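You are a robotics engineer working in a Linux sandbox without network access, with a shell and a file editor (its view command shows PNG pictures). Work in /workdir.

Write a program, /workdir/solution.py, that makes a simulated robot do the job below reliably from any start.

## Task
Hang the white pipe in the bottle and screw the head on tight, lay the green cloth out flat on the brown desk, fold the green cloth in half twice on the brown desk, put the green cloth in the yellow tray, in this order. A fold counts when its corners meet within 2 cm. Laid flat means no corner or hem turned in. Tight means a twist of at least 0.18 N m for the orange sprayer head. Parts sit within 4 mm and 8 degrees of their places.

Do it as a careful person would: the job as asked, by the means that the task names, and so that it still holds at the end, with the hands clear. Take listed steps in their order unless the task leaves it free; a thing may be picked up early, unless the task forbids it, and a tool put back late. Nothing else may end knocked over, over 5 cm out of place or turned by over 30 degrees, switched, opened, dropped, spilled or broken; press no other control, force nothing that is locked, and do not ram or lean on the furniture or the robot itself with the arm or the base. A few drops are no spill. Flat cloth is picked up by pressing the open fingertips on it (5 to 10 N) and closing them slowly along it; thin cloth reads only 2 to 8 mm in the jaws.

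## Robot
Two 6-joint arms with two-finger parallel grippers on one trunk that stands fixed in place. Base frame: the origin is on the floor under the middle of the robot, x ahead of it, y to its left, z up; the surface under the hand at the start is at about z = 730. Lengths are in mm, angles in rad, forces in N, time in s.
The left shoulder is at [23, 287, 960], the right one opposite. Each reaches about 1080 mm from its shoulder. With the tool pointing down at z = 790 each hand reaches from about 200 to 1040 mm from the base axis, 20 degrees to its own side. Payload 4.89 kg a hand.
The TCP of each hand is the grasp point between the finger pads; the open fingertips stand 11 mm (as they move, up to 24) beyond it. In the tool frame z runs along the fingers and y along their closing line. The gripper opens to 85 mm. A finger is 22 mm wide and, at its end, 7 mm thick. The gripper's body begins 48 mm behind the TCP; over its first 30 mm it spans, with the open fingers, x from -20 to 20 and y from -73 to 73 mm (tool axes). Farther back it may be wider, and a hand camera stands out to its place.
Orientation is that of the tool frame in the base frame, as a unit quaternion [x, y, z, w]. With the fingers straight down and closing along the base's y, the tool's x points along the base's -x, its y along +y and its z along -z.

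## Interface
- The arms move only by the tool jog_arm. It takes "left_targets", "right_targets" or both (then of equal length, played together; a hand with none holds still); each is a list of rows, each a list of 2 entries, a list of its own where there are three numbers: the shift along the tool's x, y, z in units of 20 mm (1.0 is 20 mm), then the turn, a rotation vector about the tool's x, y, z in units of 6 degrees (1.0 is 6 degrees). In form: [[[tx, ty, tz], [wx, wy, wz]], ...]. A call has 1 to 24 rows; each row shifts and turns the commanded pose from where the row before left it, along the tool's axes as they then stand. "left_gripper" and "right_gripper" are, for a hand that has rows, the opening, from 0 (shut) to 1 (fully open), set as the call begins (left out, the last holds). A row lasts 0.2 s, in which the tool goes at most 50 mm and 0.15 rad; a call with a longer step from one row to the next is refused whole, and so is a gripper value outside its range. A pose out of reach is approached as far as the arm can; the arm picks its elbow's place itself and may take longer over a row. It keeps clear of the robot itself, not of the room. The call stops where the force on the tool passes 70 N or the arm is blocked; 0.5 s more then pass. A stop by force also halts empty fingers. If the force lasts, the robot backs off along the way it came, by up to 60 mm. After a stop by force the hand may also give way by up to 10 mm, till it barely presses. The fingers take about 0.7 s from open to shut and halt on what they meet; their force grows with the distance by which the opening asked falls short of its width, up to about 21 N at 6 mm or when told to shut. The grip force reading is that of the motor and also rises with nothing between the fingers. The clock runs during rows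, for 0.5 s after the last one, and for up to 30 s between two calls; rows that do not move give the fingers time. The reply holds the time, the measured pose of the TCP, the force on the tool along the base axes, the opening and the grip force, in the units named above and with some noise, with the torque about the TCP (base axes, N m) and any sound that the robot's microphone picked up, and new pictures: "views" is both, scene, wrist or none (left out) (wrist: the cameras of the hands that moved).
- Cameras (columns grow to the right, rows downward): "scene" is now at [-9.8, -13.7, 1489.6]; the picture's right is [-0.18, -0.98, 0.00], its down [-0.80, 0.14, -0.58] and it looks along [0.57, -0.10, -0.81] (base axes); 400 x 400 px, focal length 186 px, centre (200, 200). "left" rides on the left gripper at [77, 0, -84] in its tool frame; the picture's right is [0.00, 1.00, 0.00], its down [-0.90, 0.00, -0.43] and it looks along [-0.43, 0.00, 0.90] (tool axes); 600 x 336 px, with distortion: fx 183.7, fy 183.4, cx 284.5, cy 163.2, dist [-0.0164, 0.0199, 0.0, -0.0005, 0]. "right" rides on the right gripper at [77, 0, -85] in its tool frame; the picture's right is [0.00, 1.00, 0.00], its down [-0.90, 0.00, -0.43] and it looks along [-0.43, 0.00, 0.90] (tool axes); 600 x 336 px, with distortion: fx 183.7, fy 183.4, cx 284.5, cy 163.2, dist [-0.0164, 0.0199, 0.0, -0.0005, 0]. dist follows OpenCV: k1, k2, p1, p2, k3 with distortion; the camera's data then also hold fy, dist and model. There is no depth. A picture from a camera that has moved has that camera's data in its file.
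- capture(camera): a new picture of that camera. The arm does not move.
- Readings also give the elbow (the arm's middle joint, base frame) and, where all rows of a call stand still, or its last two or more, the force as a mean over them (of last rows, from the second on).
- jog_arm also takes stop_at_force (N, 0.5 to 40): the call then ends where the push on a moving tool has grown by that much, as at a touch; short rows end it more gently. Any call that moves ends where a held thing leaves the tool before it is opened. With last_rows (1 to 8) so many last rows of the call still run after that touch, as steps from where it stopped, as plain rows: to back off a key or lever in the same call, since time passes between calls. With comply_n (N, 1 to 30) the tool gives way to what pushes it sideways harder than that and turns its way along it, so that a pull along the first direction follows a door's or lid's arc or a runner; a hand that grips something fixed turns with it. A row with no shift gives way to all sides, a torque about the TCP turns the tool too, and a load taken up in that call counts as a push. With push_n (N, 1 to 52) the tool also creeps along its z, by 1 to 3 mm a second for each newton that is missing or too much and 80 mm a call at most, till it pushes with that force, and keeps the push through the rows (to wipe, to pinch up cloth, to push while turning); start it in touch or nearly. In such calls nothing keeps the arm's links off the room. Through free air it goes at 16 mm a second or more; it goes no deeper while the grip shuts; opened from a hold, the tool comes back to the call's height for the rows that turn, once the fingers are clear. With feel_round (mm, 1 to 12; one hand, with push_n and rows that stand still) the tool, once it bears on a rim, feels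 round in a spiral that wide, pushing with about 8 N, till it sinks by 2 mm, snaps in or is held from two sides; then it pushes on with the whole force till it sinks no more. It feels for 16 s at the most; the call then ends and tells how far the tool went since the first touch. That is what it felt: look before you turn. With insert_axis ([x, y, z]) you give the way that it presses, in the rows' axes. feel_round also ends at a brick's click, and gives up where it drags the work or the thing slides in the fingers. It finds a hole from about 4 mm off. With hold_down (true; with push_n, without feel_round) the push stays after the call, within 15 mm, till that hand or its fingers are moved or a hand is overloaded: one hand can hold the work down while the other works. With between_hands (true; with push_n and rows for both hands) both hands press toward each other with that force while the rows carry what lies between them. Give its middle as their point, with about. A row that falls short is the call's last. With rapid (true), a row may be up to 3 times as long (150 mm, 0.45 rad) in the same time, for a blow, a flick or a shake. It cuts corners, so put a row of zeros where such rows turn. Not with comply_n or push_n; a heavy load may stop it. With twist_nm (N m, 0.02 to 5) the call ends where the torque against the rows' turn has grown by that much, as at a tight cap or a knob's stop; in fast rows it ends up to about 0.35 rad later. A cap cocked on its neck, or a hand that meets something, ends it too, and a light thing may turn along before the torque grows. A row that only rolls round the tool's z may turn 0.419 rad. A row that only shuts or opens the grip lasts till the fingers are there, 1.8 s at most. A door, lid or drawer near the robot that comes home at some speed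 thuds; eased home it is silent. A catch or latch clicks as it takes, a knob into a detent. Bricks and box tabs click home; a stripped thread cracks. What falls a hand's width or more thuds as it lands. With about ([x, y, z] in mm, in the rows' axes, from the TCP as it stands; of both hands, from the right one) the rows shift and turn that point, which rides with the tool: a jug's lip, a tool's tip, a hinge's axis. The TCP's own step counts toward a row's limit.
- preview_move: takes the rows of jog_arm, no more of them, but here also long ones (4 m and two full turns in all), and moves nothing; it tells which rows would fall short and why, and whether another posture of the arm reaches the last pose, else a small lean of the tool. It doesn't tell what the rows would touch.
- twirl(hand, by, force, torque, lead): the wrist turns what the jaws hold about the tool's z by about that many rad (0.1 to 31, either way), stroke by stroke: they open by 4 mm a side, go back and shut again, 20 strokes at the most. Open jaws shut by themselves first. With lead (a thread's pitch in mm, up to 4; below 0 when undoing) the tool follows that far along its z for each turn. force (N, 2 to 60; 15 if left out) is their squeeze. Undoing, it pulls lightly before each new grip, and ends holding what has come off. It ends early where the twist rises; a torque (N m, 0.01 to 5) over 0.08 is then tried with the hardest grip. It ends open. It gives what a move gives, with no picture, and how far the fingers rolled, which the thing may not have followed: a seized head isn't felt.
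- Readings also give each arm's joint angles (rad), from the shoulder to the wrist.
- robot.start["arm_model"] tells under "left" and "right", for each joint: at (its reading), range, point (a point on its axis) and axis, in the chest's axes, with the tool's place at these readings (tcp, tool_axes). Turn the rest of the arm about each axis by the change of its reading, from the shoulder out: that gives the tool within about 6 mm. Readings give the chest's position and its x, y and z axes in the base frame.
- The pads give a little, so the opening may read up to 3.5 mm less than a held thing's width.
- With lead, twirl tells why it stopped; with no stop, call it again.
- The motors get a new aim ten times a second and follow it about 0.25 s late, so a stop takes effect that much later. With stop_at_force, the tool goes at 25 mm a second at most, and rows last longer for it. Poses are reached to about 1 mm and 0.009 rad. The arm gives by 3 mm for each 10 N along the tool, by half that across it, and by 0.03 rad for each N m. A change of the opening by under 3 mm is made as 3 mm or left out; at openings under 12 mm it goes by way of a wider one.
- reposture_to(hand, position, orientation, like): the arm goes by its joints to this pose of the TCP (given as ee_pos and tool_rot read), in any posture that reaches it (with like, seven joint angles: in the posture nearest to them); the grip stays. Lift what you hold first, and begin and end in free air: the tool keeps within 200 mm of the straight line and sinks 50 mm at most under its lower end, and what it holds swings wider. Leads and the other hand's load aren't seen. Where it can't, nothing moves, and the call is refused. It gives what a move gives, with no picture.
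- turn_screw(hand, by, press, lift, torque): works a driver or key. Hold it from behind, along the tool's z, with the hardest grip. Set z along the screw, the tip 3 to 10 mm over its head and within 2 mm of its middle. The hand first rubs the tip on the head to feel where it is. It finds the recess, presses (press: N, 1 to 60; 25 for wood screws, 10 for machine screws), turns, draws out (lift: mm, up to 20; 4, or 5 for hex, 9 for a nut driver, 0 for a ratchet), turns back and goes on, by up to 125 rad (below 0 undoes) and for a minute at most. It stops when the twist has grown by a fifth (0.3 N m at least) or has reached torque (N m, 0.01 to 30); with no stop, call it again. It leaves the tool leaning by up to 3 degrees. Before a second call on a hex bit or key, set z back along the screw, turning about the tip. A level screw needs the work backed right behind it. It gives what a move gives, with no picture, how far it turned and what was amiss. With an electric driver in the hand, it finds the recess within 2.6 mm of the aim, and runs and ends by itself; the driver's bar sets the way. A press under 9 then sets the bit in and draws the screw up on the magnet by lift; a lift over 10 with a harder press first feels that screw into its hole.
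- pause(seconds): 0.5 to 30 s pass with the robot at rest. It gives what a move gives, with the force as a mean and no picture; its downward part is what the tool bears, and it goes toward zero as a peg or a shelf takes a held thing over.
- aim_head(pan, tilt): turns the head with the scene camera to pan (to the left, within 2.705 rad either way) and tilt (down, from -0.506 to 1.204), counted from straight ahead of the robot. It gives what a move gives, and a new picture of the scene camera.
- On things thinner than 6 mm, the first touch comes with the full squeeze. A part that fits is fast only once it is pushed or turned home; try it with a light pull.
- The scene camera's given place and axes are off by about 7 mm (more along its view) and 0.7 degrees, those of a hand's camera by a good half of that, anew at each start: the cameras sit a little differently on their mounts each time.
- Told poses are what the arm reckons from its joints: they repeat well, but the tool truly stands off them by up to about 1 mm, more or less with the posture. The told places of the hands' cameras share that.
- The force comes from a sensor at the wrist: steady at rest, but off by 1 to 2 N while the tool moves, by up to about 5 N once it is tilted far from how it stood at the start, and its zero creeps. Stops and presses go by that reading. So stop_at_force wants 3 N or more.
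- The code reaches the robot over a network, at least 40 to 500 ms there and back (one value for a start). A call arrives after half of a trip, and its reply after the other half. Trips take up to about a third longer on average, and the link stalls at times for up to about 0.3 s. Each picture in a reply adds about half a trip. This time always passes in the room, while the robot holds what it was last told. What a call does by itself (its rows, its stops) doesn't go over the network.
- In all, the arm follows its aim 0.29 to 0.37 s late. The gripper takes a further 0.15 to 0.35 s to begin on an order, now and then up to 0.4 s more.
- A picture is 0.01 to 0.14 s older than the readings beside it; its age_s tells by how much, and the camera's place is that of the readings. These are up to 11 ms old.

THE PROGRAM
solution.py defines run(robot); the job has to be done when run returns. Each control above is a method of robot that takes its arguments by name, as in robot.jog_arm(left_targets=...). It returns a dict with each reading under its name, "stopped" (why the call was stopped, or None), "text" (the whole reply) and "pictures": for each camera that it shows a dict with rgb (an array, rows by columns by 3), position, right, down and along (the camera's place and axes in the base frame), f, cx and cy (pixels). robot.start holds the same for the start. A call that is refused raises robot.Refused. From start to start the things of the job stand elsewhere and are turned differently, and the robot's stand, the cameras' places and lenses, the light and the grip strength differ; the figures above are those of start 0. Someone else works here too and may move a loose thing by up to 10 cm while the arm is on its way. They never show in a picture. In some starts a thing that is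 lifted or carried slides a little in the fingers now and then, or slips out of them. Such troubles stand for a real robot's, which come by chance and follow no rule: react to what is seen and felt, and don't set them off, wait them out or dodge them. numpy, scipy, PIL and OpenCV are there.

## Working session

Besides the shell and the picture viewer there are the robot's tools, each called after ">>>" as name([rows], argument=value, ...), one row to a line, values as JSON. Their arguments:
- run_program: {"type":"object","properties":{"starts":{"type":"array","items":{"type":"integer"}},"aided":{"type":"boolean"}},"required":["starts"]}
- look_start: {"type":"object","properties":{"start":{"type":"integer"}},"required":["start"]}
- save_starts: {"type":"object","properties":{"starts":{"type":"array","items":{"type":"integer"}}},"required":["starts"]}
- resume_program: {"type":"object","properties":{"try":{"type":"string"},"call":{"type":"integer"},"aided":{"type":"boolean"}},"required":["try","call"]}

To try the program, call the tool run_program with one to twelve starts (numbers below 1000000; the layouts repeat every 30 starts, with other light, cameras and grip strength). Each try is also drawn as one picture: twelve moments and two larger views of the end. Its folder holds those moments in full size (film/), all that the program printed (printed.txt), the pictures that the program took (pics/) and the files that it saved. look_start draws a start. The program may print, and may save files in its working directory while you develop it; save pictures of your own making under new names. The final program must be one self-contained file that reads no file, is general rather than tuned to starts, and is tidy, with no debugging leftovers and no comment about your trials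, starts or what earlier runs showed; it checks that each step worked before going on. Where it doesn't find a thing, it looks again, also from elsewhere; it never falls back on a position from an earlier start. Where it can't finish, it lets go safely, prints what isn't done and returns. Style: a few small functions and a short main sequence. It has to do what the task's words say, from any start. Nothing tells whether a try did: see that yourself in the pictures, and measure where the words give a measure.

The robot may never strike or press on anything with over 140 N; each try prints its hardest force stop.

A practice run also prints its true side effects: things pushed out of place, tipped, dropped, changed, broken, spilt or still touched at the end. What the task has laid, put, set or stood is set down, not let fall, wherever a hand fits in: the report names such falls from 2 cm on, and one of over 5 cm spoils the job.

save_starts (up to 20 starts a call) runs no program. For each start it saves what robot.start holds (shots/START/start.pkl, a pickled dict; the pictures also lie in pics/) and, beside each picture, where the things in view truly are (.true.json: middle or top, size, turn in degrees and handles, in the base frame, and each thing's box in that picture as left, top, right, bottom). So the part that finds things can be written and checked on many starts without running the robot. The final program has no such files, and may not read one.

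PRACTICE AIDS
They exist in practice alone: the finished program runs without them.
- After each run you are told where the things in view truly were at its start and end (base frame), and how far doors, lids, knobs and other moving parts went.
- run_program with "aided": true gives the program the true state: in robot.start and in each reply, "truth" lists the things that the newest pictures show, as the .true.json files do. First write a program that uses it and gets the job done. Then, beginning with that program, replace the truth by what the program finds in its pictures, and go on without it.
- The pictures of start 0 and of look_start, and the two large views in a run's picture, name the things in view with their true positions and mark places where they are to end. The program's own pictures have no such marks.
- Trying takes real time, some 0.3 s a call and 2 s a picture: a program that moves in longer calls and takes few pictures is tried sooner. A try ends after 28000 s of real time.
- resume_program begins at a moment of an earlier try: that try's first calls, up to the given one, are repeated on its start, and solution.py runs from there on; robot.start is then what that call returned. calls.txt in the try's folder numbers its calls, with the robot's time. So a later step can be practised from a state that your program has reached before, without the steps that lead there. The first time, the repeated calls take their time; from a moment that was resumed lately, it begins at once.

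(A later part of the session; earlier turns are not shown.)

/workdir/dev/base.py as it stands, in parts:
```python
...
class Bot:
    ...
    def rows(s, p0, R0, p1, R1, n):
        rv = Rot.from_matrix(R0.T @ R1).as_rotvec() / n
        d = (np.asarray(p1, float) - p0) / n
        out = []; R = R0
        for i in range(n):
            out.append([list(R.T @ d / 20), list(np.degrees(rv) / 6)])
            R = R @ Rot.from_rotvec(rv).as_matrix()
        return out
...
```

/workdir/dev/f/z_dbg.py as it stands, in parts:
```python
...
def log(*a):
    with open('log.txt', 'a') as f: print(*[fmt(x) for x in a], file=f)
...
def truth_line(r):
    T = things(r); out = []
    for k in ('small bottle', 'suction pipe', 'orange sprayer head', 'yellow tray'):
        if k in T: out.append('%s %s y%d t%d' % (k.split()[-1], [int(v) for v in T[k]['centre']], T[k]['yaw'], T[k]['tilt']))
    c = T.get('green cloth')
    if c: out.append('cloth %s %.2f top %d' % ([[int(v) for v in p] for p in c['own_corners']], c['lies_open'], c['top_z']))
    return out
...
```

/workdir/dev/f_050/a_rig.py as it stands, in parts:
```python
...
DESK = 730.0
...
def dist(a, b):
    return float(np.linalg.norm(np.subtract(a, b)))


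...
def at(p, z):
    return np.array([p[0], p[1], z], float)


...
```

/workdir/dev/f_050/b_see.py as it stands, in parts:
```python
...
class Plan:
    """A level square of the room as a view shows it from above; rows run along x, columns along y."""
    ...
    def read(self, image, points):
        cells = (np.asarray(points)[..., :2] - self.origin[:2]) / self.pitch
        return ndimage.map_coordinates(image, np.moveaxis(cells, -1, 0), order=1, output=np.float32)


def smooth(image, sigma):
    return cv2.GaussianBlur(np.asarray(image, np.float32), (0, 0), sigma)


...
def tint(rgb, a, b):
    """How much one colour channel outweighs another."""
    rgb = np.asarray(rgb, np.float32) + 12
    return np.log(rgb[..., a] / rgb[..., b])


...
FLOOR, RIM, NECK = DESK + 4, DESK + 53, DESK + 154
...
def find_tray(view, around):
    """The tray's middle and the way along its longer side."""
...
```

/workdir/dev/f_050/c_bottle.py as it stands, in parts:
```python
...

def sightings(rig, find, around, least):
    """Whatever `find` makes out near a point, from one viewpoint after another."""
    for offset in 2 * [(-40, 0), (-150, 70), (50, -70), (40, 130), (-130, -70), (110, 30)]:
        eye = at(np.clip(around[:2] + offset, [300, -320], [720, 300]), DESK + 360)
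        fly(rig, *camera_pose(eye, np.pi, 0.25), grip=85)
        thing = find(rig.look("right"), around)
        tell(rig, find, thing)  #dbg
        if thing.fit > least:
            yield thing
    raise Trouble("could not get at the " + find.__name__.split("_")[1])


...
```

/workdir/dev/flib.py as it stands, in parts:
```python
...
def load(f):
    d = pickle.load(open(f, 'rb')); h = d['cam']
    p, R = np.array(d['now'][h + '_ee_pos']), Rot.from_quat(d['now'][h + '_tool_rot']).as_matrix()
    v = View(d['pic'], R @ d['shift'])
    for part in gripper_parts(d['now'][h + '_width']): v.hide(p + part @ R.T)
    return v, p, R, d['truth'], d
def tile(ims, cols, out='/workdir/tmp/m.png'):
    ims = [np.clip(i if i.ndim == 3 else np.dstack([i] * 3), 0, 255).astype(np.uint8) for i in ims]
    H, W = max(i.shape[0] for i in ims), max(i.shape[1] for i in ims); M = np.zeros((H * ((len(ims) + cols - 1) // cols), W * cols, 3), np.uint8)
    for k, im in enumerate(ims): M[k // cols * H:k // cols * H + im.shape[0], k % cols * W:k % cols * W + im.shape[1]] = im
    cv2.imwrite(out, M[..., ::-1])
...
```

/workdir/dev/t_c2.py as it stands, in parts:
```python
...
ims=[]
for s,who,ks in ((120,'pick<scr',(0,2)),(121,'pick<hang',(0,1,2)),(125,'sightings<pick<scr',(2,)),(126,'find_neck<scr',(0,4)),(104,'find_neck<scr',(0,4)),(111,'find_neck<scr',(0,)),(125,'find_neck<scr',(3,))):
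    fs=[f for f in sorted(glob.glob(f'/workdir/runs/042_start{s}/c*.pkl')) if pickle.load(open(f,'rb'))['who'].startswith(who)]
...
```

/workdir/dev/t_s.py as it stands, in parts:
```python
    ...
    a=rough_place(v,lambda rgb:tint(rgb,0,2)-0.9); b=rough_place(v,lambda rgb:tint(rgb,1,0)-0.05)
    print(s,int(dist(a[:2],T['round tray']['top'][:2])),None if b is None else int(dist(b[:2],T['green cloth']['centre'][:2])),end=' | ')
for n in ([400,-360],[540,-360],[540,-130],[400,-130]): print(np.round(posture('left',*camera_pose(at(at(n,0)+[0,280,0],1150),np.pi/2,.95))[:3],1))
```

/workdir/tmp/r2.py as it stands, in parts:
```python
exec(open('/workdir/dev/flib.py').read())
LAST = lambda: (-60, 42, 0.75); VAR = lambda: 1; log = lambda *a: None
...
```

```bash
cd /workdir/dev; cat > t_tray.py <<'E'
exec(open('/workdir/dev/flib.py').read())
import os
D = []
for r in sorted(glob.glob('/workdir/runs/049_start*') + glob.glob('/workdir/runs/05*_start*')):
    last = None
    for f in sorted(glob.glob(r + '/c*.pkl'), key=lambda f: int(f.split('/c')[-1][:-4])):
        d = pickle.load(open(f, 'rb'))
        if d['who'].startswith('sightings') and not d['who'].startswith(('sightings<pick')):
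            t = d['truth'].get('yellow tray') or d['truth'].get('round tray')
            if t: D.append((f, at(t.get('centre') or t['top'], DESK), np.radians(t['yaw'])))
pickle.dump(D, open('/workdir/tmp/trays.pkl', 'wb')); print(len(D))
ims = []
for f, c, a in D:
    v = load(f)[0]; th = find_tray(v, c)
    if th.fit < .6 or dist(th.place, c) > 8:
        if '051' in f and len(ims) < 20:
            P = Plan(v, c, 200, RIM, 1.5); im = np.ascontiguousarray(np.clip(P.rgb[::-1, ::-1], 0, 255).astype(np.uint8))
            m = (smooth(tint(P.rgb, 0, 2), .7) > .8)[::-1, ::-1]
            cv2.drawContours(im, cv2.findContours(m.astype(np.uint8), cv2.RETR_EXTERNAL, cv2.CHAIN_APPROX_NONE)[0], -1, (0, 0, 255), 1)
            cv2.putText(im, '%s %d/%d' % (f[-12:-4], th.fit * 100, dist(th.place, c)), (2, 12), 0, .4, (255, 255, 255)); ims.append(im)
tile(ims, 5)
E
python3 t_tray.py
```

```text
333
```

View /workdir/tmp/m.png

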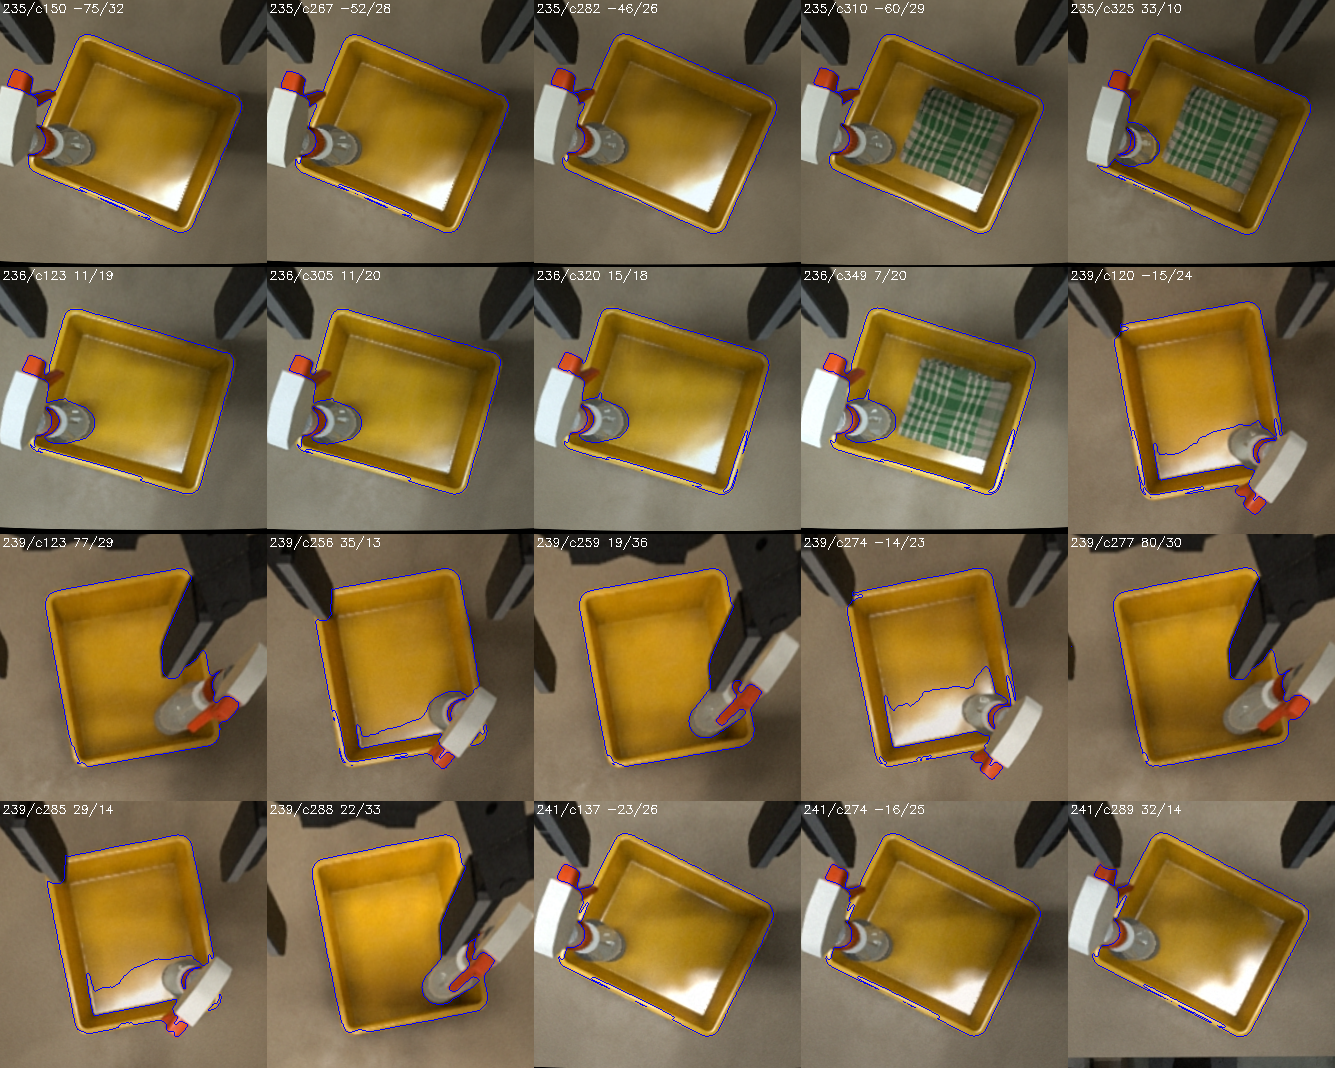

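```bash
cd /workdir/dev; cat > kh.py <<'E'
#!/usr/bin/env python3
"""kh.py run starts: corners relative to the left TCP from the K clamp on: (along the camera side, outward from the tip, up)"""
import sys,glob,re,json,numpy as np
for r in sorted(glob.glob(f'/workdir/runs/{sys.argv[1]}_start*'), key=lambda r: int(r.split('start')[1])):
    s=r.split('start')[1]
    if len(sys.argv)>2 and s not in sys.argv[2].split(','): continue
    last=''; print('==',s); rows=[]; yaw=0
    for l in open(r+'/log.txt'):
        if l.startswith('#'): last=l
        m=re.search(r'cloth (\[\[.*?\]\]) ([\d.]+) top (\d+)',l)
        if m and l.strip().startswith('=') and re.search('put_in_tray',last):
            K=np.array(json.loads(m.group(1)),float); h=re.search(r' l (\[[^\]]*\]) (F\[.*?\]) \S+ (w\S+)',last)
            if h: rows.append((last.split()[0],last.split()[2][:16],K,np.array(json.loads(h.group(1))),h.group(3),m.group(3)))
    i=[k for k,x in enumerate(rows) if x[1].startswith('grip<clamp')][0]
    j=[k for k,x in enumerate(rows) if x[1].startswith('unclamp')][0]
    o1=np.array([-.29,.957,0]); o2=rows[j+1][3]-rows[j][3]; o2[2]=0; o2/=np.linalg.norm(o2)
    for k,(n,w,K,p,wd,top) in enumerate(rows):
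        if k<i-2: continue
        o=o1 if k<=i else o2; c=np.cross(o,[0,0,1]); ref=p if k<=j else rows[j-1][3]
        print('  ',n,w.ljust(16),' '.join('%4d%4d%4d|'%((q-ref)@c,(q-ref)@o,(q-ref)[2]) for q in K),'z%d'%(p[2]-730),wd,'top',int(top)-730)
E
python3 kh.py 051 234,235,242,241,240,244
```

```text
== 234
   #250 shove<corners_ov   49 164 -22|   51 154 -29|   47 164 -12|   49 165 -13| z15 w79.9 top 14
   #277 clamp<put_in_tra    0  12 -21|    1   6 -25|   -1  11 -18|   -1  12 -19| z36 w56.2 top 20
   #278 grip<clamp<put_i    0   0   0|    2  -5  -3|   -2  -4   0|    0   0   0| z37 w4.3 top 38
   #279 put_in_tray<put_    0   0   0|    2  -2  -4|   -2   2  -5|   -1   2   0| z423 w4.3 top 423
   #280 put_in_tray<put_    0   2   0|   -3   5  -5|    3  -6  -5|    2  -4   0| z447 w4.3 top 447
   #281 put_in_tray<put_    3   0   0|    8   1  -4|   -8   0  -5|   -6   0   0| z448 w4.0 top 448
   #283 put_in_tray<put_    4   0  -1|    8   0  -5|   -7  -1  -5|   -6   0   0| z199 w4.0 top 199
   #284 put_in_tray<put_    4   0  -1|    8  -3  -4|   -8  -4  -2|   -7  -1   0| z63 w4.0 top 63
   #285 unclamp<put_in_t   18  26 -61|   22  26 -67|   -5  13 -59|   -4  18 -60| z72 w24.1 top 23
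   #286 withdraw<unclamp   18  26 -53|   22  26 -58|   -5  13 -50|   -4  18 -51| z109 w24.1 top 23
== 235
   #261 shove<corners_ov   54 162 -22|   52 158 -27|   56 159   0|   53 164  -8| z15 w80.3 top 15
   #294 clamp<put_in_tra   -4  14 -22|   -6  14 -23|   -3   6  -9|   -5  12 -13| z37 w56.4 top 28
   #295 grip<clamp<put_i   -3   3   0|   -5   1  -1|   -5  -7  -1|   -6  -6  -1| z37 w4.4 top 39
   #296 put_in_tray<put_   -3  -1   2|   -4  -2   2|   -4  -5  -9|   -5  -5  -7| z424 w4.0 top 427
   #297 put_in_tray<put_   -3   0   3|   -5   1   3|   -7  -1  -9|   -8   0  -8| z451 w4.0 top 454
   #299 put_in_tray<put_   -3   0   2|   -4   1   2|   -7  -2  -9|   -8  -2  -7| z199 w4.0 top 202
   #300 put_in_tray<put_   -2   1   1|   -3   2   0|   -7  -7  -5|   -8  -5  -4| z64 w4.0 top 66
   #301 unclamp<put_in_t   -3  30 -67|   -4  31 -69|   -4  16 -53|   -9  19 -51| z74 w24.1 top 23
   #302 withdraw<unclamp   -3  30 -57|   -4  32 -59|   -4  16 -42|  -10  19 -41| z110 w24.1 top 23
== 240Traceback (most recent call last):
  File "/workdir/dev/kh.py", line 16, in <module>
    o1=np.array([-.29,.957,0]); o2=rows[j+1][3]-rows[j][3]; o2[2]=0; o2/=np.linalg.norm(o2)
                                   ~~~~^^^^^
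IndexError: list index out of range
```

```bash
cd /workdir/dev; N=-1 python3 v.py 051 4 'survey<put_in_tray' - 190 390 50 250 1.6
```

```text
(no output)
```

View /workdir/tmp/m.png

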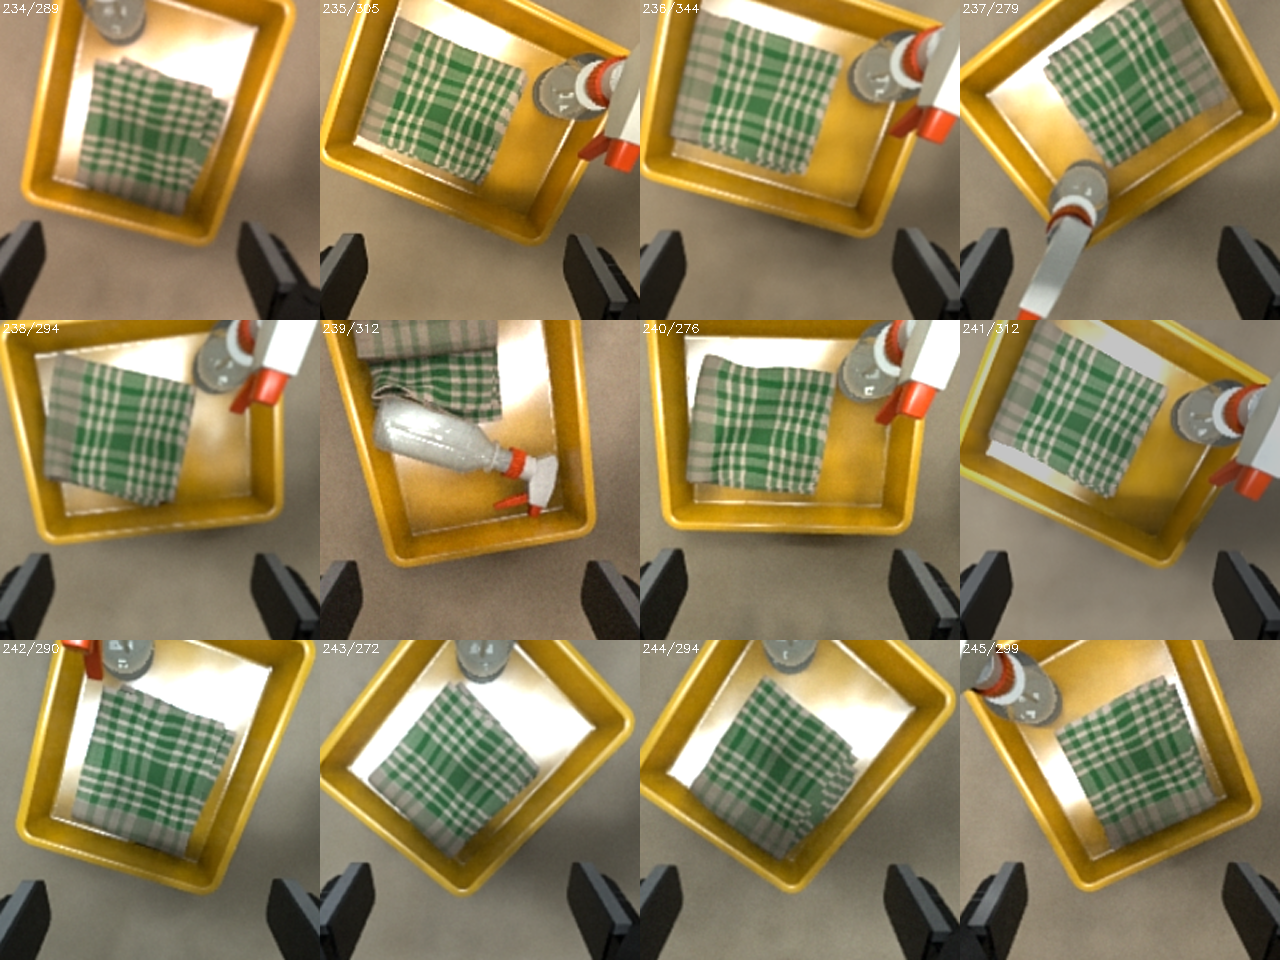

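```bash
cd /workdir/dev; wc -l f/*.py; cat f/a_rig.py
```

```text
  215 f/a_rig.py
  312 f/b_see.py
  301 f/c_bottle.py
  457 f/d_cloth.py
   62 f/e_main.py
   11 f/x_reach.py
   89 f/z_dbg.py
 1447 total
"""Puts the spray bottle together, then lays the cloth flat, folds it twice and puts it in the tray."""
from collections import namedtuple
from itertools import combinations

import cv2
import numpy as np
from scipy import ndimage
from scipy.spatial.transform import Rotation as Rot

X, Y, UP = np.eye(3)
HANDS = ("left", "right")
SIDE = {"left": 1, "right": -1}
STILL = [[0, 0, 0], [0, 0, 0]]
CAMERA_AT = np.array([77.0, 0.0, -84.5])
CAMERA_PITCH = 0.444
FINGERTIP = 25.0
DESK = 730.0
TOUCH = DESK + FINGERTIP


class Trouble(Exception):
    """A step that could not be done."""


# ---- Geometry

def unit(v):
    v = np.asarray(v, float)
    return v / max(np.linalg.norm(v), 1e-9)


def dist(a, b):
    return float(np.linalg.norm(np.subtract(a, b)))


def way(angle):
    return np.array([np.cos(angle), np.sin(angle), 0.0])


def bearing(v):
    return float(np.arctan2(v[1], v[0]))


def normal(direction):
    return np.cross(UP, direction)


def wrap(angle):
    return (angle + np.pi) % (2 * np.pi) - np.pi


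def at(p, z):
    return np.array([p[0], p[1], z], float)


def turn(rotvec):
    return Rot.from_rotvec(rotvec).as_matrix()


def lattice(*axes):
    return np.stack(np.meshgrid(*axes, indexing="ij"), -1).reshape(-1, len(axes))


def tool_down(heading, lean=(0, 0, 0)):
    """Fingers down, camera towards `heading`; the wrist then leans over by the level vector `lean` (rad)."""
    return turn(np.cross(UP, lean)) @ np.column_stack([way(heading), -way(heading + np.pi / 2), -UP])


def heading_and_lean(R):
    """The inverse of tool_down."""
    back = -R[:, 2]
    lean = unit(back * [1, 1, 0]) * np.arccos(np.clip(back[2], -1, 1))
    return bearing(turn(-np.cross(UP, lean)) @ R[:, 0]), lean


def across(direction, prefer=np.pi):
    """Fingers down, the jaws closing along a level direction, the camera near the heading `prefer`."""
    heading = bearing(direction) + np.pi / 2
    return tool_down(min((heading, heading + np.pi), key=lambda h: abs(wrap(h - prefer))))


def turned(R, was, becomes):
    return turn(UP * wrap(bearing(becomes) - bearing(was))) @ R


def tip_pose(tip, R):
    return tip - FINGERTIP * R[:, 2], R


def camera_pose(eye, heading, pitch=0.0):
    """The tool pose that puts its camera at `eye`, looking `pitch` away from straight down."""
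    R = tool_down(heading, way(heading) * (pitch - CAMERA_PITCH))
    return np.asarray(eye, float) - R @ CAMERA_AT, R


# ---- Moving

BASE = {hand: np.array([60.0, 420.0 * SIDE[hand], 960.0]) for hand in HANDS}
PARK = {"left": (np.array([430, 480, 1100]), tool_down(np.pi)), "right": (np.array([400, -140, 1100]), tool_down(np.pi))}
Posture = namedtuple("Posture", "stretch bend roll")


def posture(hand, p, R):
    """How far the arm stretches for a tool pose, and its last two joint angles."""
    wrist = p - 242 * R[:, 2] - BASE[hand]
    sideways = normal(way(bearing(wrist) + SIDE[hand] * np.arcsin(min(134 / np.hypot(*wrist[:2]), 1))))
    link = unit(np.cross(R[:, 2], sideways))
    return Posture(dist(wrist + 127 * SIDE[hand] * sideways, 100 * link), np.arccos(np.clip(R[:, 2] @ sideways, -1, 1)),
                   np.arctan2(np.cross(-link, R[:, 0]) @ R[:, 2], -link @ R[:, 0]))


def reachable(hand, p, R):
    stretch, bend, roll = posture(hand, p, R)
    return 230 < stretch < 800 and 0.3 < bend < np.pi - 0.3 and abs(roll) < 2.95


def rolled(hand, p, R, lowest=-2.97, highest=2.97):
    """R turned about the fingers until the wrist's roll lies between two angles."""
    roll = posture(hand, p, R).roll
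    return R @ turn(UP * (np.clip(roll, lowest, highest) - roll))


def glide(hand, start, end, n):
    """n poses from start to end, rolling the way that keeps the wrist inside its range."""
    (p0, R0), (p1, R1) = start, end
    (h0, lean0), (h1, lean1) = heading_and_lean(R0), heading_and_lean(R1)
    roll = posture(hand, p0, R0).roll - posture(hand, p1, R1).roll
    h1 = h0 + roll + wrap(h1 - h0 - roll)
    return [(p0 + (p1 - p0) * s, tool_down(h0 + (h1 - h0) * s, lean0 + (lean1 - lean0) * s))
            for s in np.arange(1, n + 1) / n]


def to_rows(poses):
    return [[(R0.T @ (p1 - p0) / 20).tolist(), (Rot.from_matrix(R0.T @ R1).as_rotvec(degrees=True) / 6).tolist()]
            for (p0, R0), (p1, R1) in zip(poses, poses[1:])]


class Rig:
    """The robot with its newest readings, moved by poses in the base frame."""

    def __init__(self, robot):
        self.robot, self.now = robot, robot.start
        self.camera_shift = {h: camera_error(View(robot.start["pictures"][h]), *self.pose(h)) for h in HANDS}

    def pose(self, hand):
        return np.array(self.now[hand + "_ee_pos"]), Rot.from_quat(self.now[hand + "_tool_rot"]).as_matrix()

    def place(self, hand):
        return self.pose(hand)[0]

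    def width(self, hand):
        return self.now[hand + "_width"]

    def jog(self, rows, grip=None, **options):
        """Plays {hand: rows} with the jaws opened to `grip` mm; tells whether the rows ran to their end."""
        if grip is not None:
            options.update({hand + "_gripper": grip / 85 for hand in rows})
        for first in range(0, max(map(len, rows.values())), 24):
            self.now = self.robot.jog_arm(**{h + "_targets": r[first:first + 24] for h, r in rows.items()}, **options)
            if self.now["stopped"]:
                return False
        return True

    def travel(self, routes, step=40, **options):
        """Moves the hands together through {hand: [(position, rotation or None), ...]}, `step` mm a row."""
        poses = {hand: [self.pose(hand)] for hand in routes}
        for goals in zip(*routes.values()):
            legs, n = {}, 1
            for hand, (p, R) in zip(routes, goals):
                start = poses[hand][-1]
                legs[hand] = start, (np.asarray(p, float), rolled(hand, p, start[1] if R is None else R))
                shift, spin = 12 * np.linalg.norm(to_rows([start] + glide(hand, *legs[hand], 12)), axis=2).max(axis=0)
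                n = max(n, int(np.ceil(max(shift * 20 / step, spin / 1.35))))
            for hand in routes:
                poses[hand] += glide(hand, *legs[hand], n)
        return self.jog({hand: to_rows(poses[hand]) for hand in routes}, **options)

    def go(self, hand, p, R=None, **options):
        return self.travel({hand: [(p, R)]}, **options)

    def settle(self, hand, p, R, grip=None):
        """Goes to a pose and takes out what is left of the error."""
        self.go(hand, p, R, grip=grip)
        self.go(hand, p, R)

    def shift(self, hands, by, **options):
        return self.travel({h: [(self.place(h) + by, None)] for h in hands}, **options)

    def withdraw(self, hand, mm, **options):
        self.shift([hand], -mm * self.pose(hand)[1][:, 2], **options)

    def park(self, hand):
        if dist(self.place(hand), PARK[hand][0]) > 10:
            self.go(hand, *PARK[hand])

    def grip(self, hand, mm, rows=2):
        self.jog({hand: [STILL] * rows}, mm)
        return self.width(hand)

    def let_go(self, hands, opening=50):
        self.jog({h: [STILL] * 2 for h in hands}, opening)
        self.shift(hands, 90 * UP)

    def look(self, hand):
        p, R = self.pose(hand)
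        view = View(self.robot.capture(camera=hand)["pictures"][hand], R @ self.camera_shift[hand])
        for part in gripper_parts(self.width(hand)):
            view.hide(p + part @ R.T)
        return view

    def look_from(self, hand, eye, heading=np.pi, pitch=0.25):
        self.go(hand, *camera_pose(eye, heading, pitch), grip=85)
        return self.look(hand)
```

```bash
cd /workdir/dev; cat f/b_see.py
```

```text
# ---- Seeing

class View:
    """A picture and the geometry of its camera."""

    def __init__(self, picture, shift=0.0):
        self.rgb = np.asarray(picture["rgb"])
        self.eye = np.array(picture["position"], float) + shift
        self.axes = np.array([picture["right"], picture["down"], picture["along"]], float)
        self.focal = np.array([picture["f"], picture.get("fy", picture["f"])])
        self.centre = np.array([picture["cx"], picture["cy"]])
        self.lens = np.array(picture.get("dist", np.zeros(5)), float)
        self.clear = np.ones(self.rgb.shape[:2], np.float32)

    def pixels(self, points):
        c = (np.asarray(points, float) - self.eye) @ self.axes.T
        depth = np.maximum(c[..., 2], 1e-3)
        x, y = c[..., 0] / depth, c[..., 1] / depth
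        k1, k2, p1, p2, k3 = self.lens
        r2 = np.minimum(x * x + y * y, 5.0)
        gain = 1 + r2 * (k1 + r2 * (k2 + r2 * k3))
        x, y = x * gain + 2 * p1 * x * y + p2 * (r2 + 2 * x * x), y * gain + p1 * (r2 + 2 * y * y) + 2 * p2 * x * y
        return np.stack([x, y], -1) * self.focal + self.centre

    def hide(self, points):
        cv2.fillConvexPoly(self.clear, cv2.convexHull(self.pixels(points).astype(np.int32)), 0)

    def sample(self, points, image):
        uv = np.clip(self.pixels(points), -1e4, 1e4).astype(np.float32)
        return cv2.remap(image, uv[..., 0], uv[..., 1], cv2.INTER_LINEAR)


class Plan:
    """A level square of the room as a view shows it from above; rows run along x, columns along y."""

    def __init__(self, view, centre, half, z, pitch):
        self.origin, self.pitch = at(centre, z) - [half, half, 0], pitch
        n = int(2 * half / pitch) + 1
        self.points = self.place(np.indices((n, n)).transpose(1, 2, 0))
        self.rgb = view.sample(self.points, view.rgb).astype(np.float32)
        self.seen = view.sample(self.points, view.clear) > 0.99

    def place(self, cells):
        cells = np.asarray(cells, float)
        return self.origin + np.concatenate([cells, 0 * cells[..., :1]], -1) * self.pitch

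    def read(self, image, points):
        cells = (np.asarray(points)[..., :2] - self.origin[:2]) / self.pitch
        return ndimage.map_coordinates(image, np.moveaxis(cells, -1, 0), order=1, output=np.float32)


def smooth(image, sigma):
    return cv2.GaussianBlur(np.asarray(image, np.float32), (0, 0), sigma)


def closed(mask, radius):
    disc = cv2.getStructuringElement(cv2.MORPH_ELLIPSE, (2 * radius + 1,) * 2)
    return cv2.morphologyEx(mask.astype(np.uint8), cv2.MORPH_CLOSE, disc)


def biggest(mask):
    labels, _ = ndimage.label(mask)
    return labels == 1 + np.argmax(np.bincount(labels.ravel(), minlength=2)[1:])


def tint(rgb, a, b):
    """How much one colour channel outweighs another."""
    rgb = np.asarray(rgb, np.float32) + 12
    return np.log(rgb[..., a] / rgb[..., b])


def climb(score, start, steps, rounds):
    """The parameters near `start` with the best score; `score` rates many rows of parameters at once."""
    best, steps = np.array(start, float), np.array(steps, float)
    for _ in range(rounds):
        trials = best + lattice(*[np.arange(-3, 4)] * len(best)) * steps
        scores = score(trials)
        best, steps = trials[np.argmax(scores)], steps / 2.5
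    return best, float(scores.max())


def placed(shape, poses):
    """The flat points of `shape` moved by each of the poses (x, y, angle)."""
    c, s = np.cos(poses[:, 2:3]), np.sin(poses[:, 2:3])
    u, v = np.transpose(shape)
    return np.stack([poses[:, :1] + c * u - s * v, poses[:, 1:2] + s * u + c * v], -1)


def gripper_parts(opening):
    """Corner points of both fingers and the palm (tool frame)."""
    y, tip = opening / 2, FINGERTIP - 14 * (opening / 85) ** 3
    outline = (y - 2, tip), (y + 11, tip), (y + 40, tip - 52), (80, -62), (y - 4, -45)
    finger = np.array([[x, a, z] for x in (-14, 14) for a, z in outline])
    return finger, finger * [1, -1, 1], lattice([-38, 38], [-45, 45], [-55, -70])


def pad_outline(margin):
    """Points along the edges of both open finger pads, `margin` outside them (tool frame)."""
    x, y, z = 11 + margin, 42.5 - margin, 7.5 + margin
    edges = [([x, 44, z], [x, 47.5, z]), ([9, y, z], [-9, y, z]), ([-x, y, 5], [-x, y, -19])]
    half = np.vstack([np.linspace(a, b, 10) for a, b in edges])
    return np.vstack([half, half * [1, -1, 1]])


def camera_error(view, p, R):
    """How far a hand's camera sits off its told place (tool frame), from where the open fingers show."""
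    light = np.log(smooth(view.rgb.mean(2), 0.6) + 8)

    def contrast(shifts, margin=0.7, cap=2.0):
        outer, inner = (view.sample(p + (pad_outline(m) - shifts[:, None]) @ R.T, light) for m in (margin, -margin))
        return np.minimum(outer - inner, cap).mean(1)

    trials = lattice(np.arange(-11, 12), np.arange(-11, 12), np.arange(-18, 19, 1.5))
    return climb(contrast, trials[np.argmax(contrast(trials, 1.2, 0.5))], [0.5, 0.5, 0.8], 4)[0]


# ---- Finding the tray and the parts

FLOOR, RIM, NECK = DESK + 4, DESK + 53, DESK + 154
TRAY = (270.0, 226.0)
Thing = namedtuple("Thing", "fit place heading")


def blobs(plan, image, size, count):
    """The places where an image is brightest against its surroundings."""
    image = smooth(image, size) - smooth(image, 3 * size)
    cells = np.argwhere((image == ndimage.maximum_filter(image, 7)) & plan.seen)
    return plan.place(cells[np.argsort(-image[tuple(cells.T)])[:count]])


def match(plan, image, seeds, edges, step):
    """Fits edges (u0, v0, u1, v1) and their mirror images, each brighter by `step` on its left, round a seed."""
    ends = np.array(edges + [(u1, -v1, u0, -v0) for u0, v0, u1, v1 in edges], float).reshape(-1, 2, 2)
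    points = np.vstack([np.linspace(a, b, 8) for a, b in ends])
    left = np.repeat([unit(b - a)[::-1] * [-1, 1] for a, b in ends], 8, 0)

    def contrasts(poses, gaps=(2.5, -5), cap=step):
        inner, outer = (plan.read(image, placed(points + gap * left, poses)) for gap in gaps)
        return np.clip((inner - outer) / cap, -1, 1).reshape(len(poses), len(ends), 8).mean(2)

    def fit(poses):
        each = contrasts(poses)
        return (each.mean(1) + each.min(1)) / 2

    trials = [lattice([x], [y], np.arange(0, 2 * np.pi, 0.025)) for x, y, _ in seeds]
    starts = np.array([poses[np.argmax(contrasts(poses).mean(1))] for poses in trials])
    starts = starts[np.argsort(-contrasts(starts).mean(1))[:8]]
    pose, best = max((climb(fit, start, [2, 2, 0.03], 2) for start in starts), key=lambda result: result[1])
    pose, _ = climb(lambda poses: contrasts(poses, (2, -2), 9 * step).mean(1), pose, [1, 1, 0.015], 3)
    return Thing(best, at(pose, DESK), pose[2])


def yellow_patch(plan):
    return plan.points[biggest(closed((smooth(tint(plan.rgb, 0, 2), 0.7) > 0.8) & plan.seen, 3))]


def find_tray(view, around):
    """The tray's middle and the way along its longer side."""
    patch = yellow_patch(Plan(view, around, 340, RIM, 2.0))
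    if len(patch) < 500:
        return Thing(0, at(around, DESK), 0)
    middle, sides, degrees = cv2.minAreaRect(patch[:, :2].astype(np.float32))
    fit = 1 - dist(sorted(sides, reverse=True), TRAY) / 40
    return Thing(fit, at(middle, DESK), np.radians(degrees + 90 * (sides[1] > sides[0])))


def find_pipe(view, around):
    """The pipe's flange and the way from there to its short end."""
    plan = Plan(view, around, 260, FLOOR + 10, 1.0)
    pale = smooth(tint(plan.rgb, 2, 0) + 0.5 * np.log(plan.rgb[..., 2] + 12), 0.8)
    edges = [(-135, -2.5, -80, -2.5), (-75, -2.5, -20, -2.5), (-7, -9, 2, -9), (6, -6, 12, -6), (15.5, -4, 15.5, 0)]
    fit, place, heading = match(plan, pale, blobs(plan, pale, 5, 60), edges, 0.8)
    parallax = 8 * (view.eye - place) @ way(heading) / (view.eye[2] - plan.origin[2])
    return Thing(fit, place + parallax * way(heading), heading)


def find_head(view, around):
    """The axis of the head's collar and the way its nozzle points."""
    plan = Plan(view, around, 230, FLOOR + 60, 1.0)
    r, g, b = np.moveaxis(smooth(plan.rgb, 0.7) + 10, -1, 0)
    red = np.clip((r - g - 0.48 * (r - b)) / r / 0.15, 0, 1)
    white = np.clip(1 - (g - b) / r / 0.5, 0, 1) * (1 - red) - red
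    edges = [(-58, -9, -36, -9), (-32, -9, -12, -9), (-7, -4, -7, 0), (3, -6.5, -3, -6.5)]
    nozzle = match(plan, white, blobs(plan, red, 4, 10), edges, 0.5)
    return nozzle._replace(place=nozzle.place - 42 * way(nozzle.heading))


def find_bottle(view, around):
    """The bottle's axis, from the pale ring under its neck."""
    plan = Plan(view, around, 230, NECK - 30, 1.0)
    light = np.log(smooth(plan.rgb[..., 2], 0.7) + 12)
    grey = np.clip(1 - abs(smooth(tint(plan.rgb, 0, 2), 1)) / 0.5, 0, 1) * plan.seen
    circle = np.array([way(a)[:2] for a in np.arange(0, 2 * np.pi, np.pi / 16)])

    def ring(places, inner=14.5, outer=19.5, cap=0.3):
        pale, dark, plain = (plan.read(image, places[:, None, :2] + radius * circle)
                             for image, radius in ((light, inner), (light, outer), (grey, inner)))
        return np.minimum((pale - dark) / cap, np.minimum(3 * plain, 1)).mean(1)

    trials = plan.points[::2, ::2].reshape(-1, 3)
    start = trials[np.argmax(ring(trials))]
    place, _ = climb(lambda places: ring(places, 15.5, 18.5, 0.6), start[:2], [0.8, 0.8], 2)
    return Thing(ring(start[None])[0], at(place, DESK), 0)


def pipe_direction(view, p, R, top, down):
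    """The way that the held pipe points (tool frame), from a view of its side; None if it does not show."""
    pale = smooth(tint(view.rgb, 2, 0) + np.log(view.rgb[..., 2] + 12.0), 0.6)
    poses = lattice(np.arange(-7, 7.5), [0], np.arctan2(down[2], down[0]) + np.arange(-0.5, 0.5, 0.008))
    poses[:, :2] = top[::2] + poses[:, :1] * [down[2], -down[0]]
    tube, left, right = (view.sample(p + placed(lattice(np.arange(40, 150, 4), [v]), poses) @ R.T[::2], pale)
                         for v in (0, 6, -6))
    ridge = np.clip(abs(2 * tube - left - right) - abs(left - right), 0, 0.3).mean(1)
    angle = poses[np.argmax(ridge), 2]
    log('! pd%d/%.1f' % (ridge.max() * 100, np.degrees(wrap(angle - np.arctan2(down[2], down[0])))))  #dbg
    return np.array([np.cos(angle), 0, np.sin(angle)]) if ridge.max() > 0.12 else None


# ---- Finding the cloth

SIDES = (276.0, 314.0)
Corner = namedtuple("Corner", "fit place sides")
Box = namedtuple("Box", "middle ahead left depth width")


def find_edge(view, around):
    """The y where the brown of the desk ends on the left; None if that does not show."""
    plan = Plan(view, around, 200, DESK, 1.0)
    brown = smooth(tint(plan.rgb, 0, 2), 1.5)
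    step = (np.clip(brown[:, :-6] - brown[:, 6:], -0.3, 0.3) * (plan.seen[:, :-6] & plan.seen[:, 6:])).mean(0)
    return plan.origin[1] + 3 + np.argmax(step) if step.max() > 0.04 else None


class Cloth:
    """The cloth as one view shows it: the desk points that it covers, and those of its corners that lie open."""

    def __init__(self, view, around):
        self.plan = plan = Plan(view, around, 330, DESK + 2, 2.0)
        rgb = smooth(plan.rgb, 0.5) + 4
        green, blue = np.log(rgb[..., 1] / rgb[..., 0]), np.log(rgb[..., 2] / rgb[..., 0])
        plain = plan.seen & (green < np.median(green[plan.seen]))
        green, blue = green - np.median(green[plain]), blue - np.median(blue[plain])
        green = (green - 0.6 * np.maximum(smooth(blue, 1), 0)) * plan.seen
        strong = smooth(green, 1.5) > 0.15
        if strong.sum() < 150:
            raise Trouble("lost sight of the cloth")
        self.green = green / np.percentile(green[strong], 80)
        self.mask = self.outline()
        self.points = plan.place(np.argwhere(self.mask))
        self.middle = self.points.mean(0)
        self.area = len(self.points) * plan.pitch ** 2
        self.hull = cv2.convexHull(self.points[:, :2].astype(np.float32))

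    def outline(self):
        """The green patches near the largest one, and the pale band between them."""
        labels, n = ndimage.label(closed(smooth(self.green, 0.7) > 0.3, 3))
        weight = ndimage.sum(self.green > 0.6, labels, np.arange(1, n + 1))
        near = np.unique(labels[ndimage.distance_transform_edt(labels != 1 + np.argmax(weight)) < 42])
        return closed(np.isin(labels, [k for k in near if k and weight[k - 1] > 15]), 36)

    def corner_fit(self, poses, mirror):
        """How well the plaid fits a corner at each pose, the angle being that of the short side."""
        inside = lattice(np.arange(2, 48, 3.0), np.arange(2, 50, 3.0))
        rim = np.array([p for a in range(-8, 45, 6) for b in (-5, -11) for p in ((a, b), (b, a))])
        u, v = inside.T
        plaid = 0.7 * np.cos(2 * np.pi * (u - 15.5) / 16.3) * (u > 6) - np.cos(2 * np.pi * (v - 1.5) / 13.5)
        cloth, desk = (self.plan.read(self.green, placed(s * [1, mirror], poses)) for s in (inside, rim))
        cloth -= cloth.mean(1, keepdims=True)
        likeness = cloth @ unit(plaid - plaid.mean()) / (np.linalg.norm(cloth, axis=1) + 1e-6)
        return likeness - 2 * np.maximum(desk - 0.1, 0).mean(1)

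    def corners(self):
        """The open corners, best first, each with the ways along its short and its long side."""
        found = []
        edge = max(cv2.findContours(self.mask, cv2.RETR_EXTERNAL, cv2.CHAIN_APPROX_NONE)[0], key=len)
        for point in self.plan.place(cv2.approxPolyDP(edge, 4, True)[:, 0, ::-1]):
            near = self.points[np.linalg.norm(self.points - point, axis=1) < 35]
            for mirror in (1, -1) if len(near) <= 420 else ():
                angle = bearing(near.mean(0) - point) - mirror * np.pi / 4
                trials = [*point[:2], angle] + lattice(*[np.arange(-12, 13, 3)] * 2, np.arange(-0.5, 0.55, 0.125))
                start = trials[np.argmax(self.corner_fit(trials, mirror))]
                pose, fit = climb(lambda poses: self.corner_fit(poses, mirror), start, [0.8, 0.8, 0.03], 1)
                corner = Corner(fit, at(pose, DESK), (way(pose[2]), way(pose[2] + mirror * np.pi / 2)))
                beside = corner.place + 15 * corner.sides[0] - 25 * corner.sides[1]
                if fit > 0.3 and cv2.pointPolygonTest(self.hull, tuple(beside[:2].tolist()), False) <= 0:
                    found.append(corner)
        found.sort(key=lambda corner: -corner.fit)
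        return [c for k, c in enumerate(found) if all(dist(c.place, better.place) > 35 for better in found[:k])]

    def tip(self, direction):
        """The outermost point of the cloth in a direction, and the way from there into the cloth."""
        reach = self.points @ direction
        tip = self.points[reach > reach.max() - 2].mean(0)
        return tip, unit(self.points[np.linalg.norm(self.points - tip, axis=1) < 45].mean(0) - tip)

    def corner_towards(self, direction):
        return self.tip(unit(direction))[0] + 6 * unit(direction)

    def box(self):
        """The smallest rectangle round the cloth."""
        centre, (depth, width), degrees = cv2.minAreaRect(self.hull)
        ahead = way(np.radians(degrees))
        if abs(ahead[0]) < abs(ahead[1]):
            ahead, depth, width = normal(ahead), width, depth
        ahead = ahead * np.sign(ahead[0])
        return Box(at(centre, DESK), ahead, normal(ahead), depth, width)

    def gap(self):
        """How far the cloth stays from a corner of its box, at worst."""
        return max(np.linalg.norm(self.points[:, :2] - p, axis=1).min() for p in cv2.boxPoints(cv2.minAreaRect(self.hull)))
```

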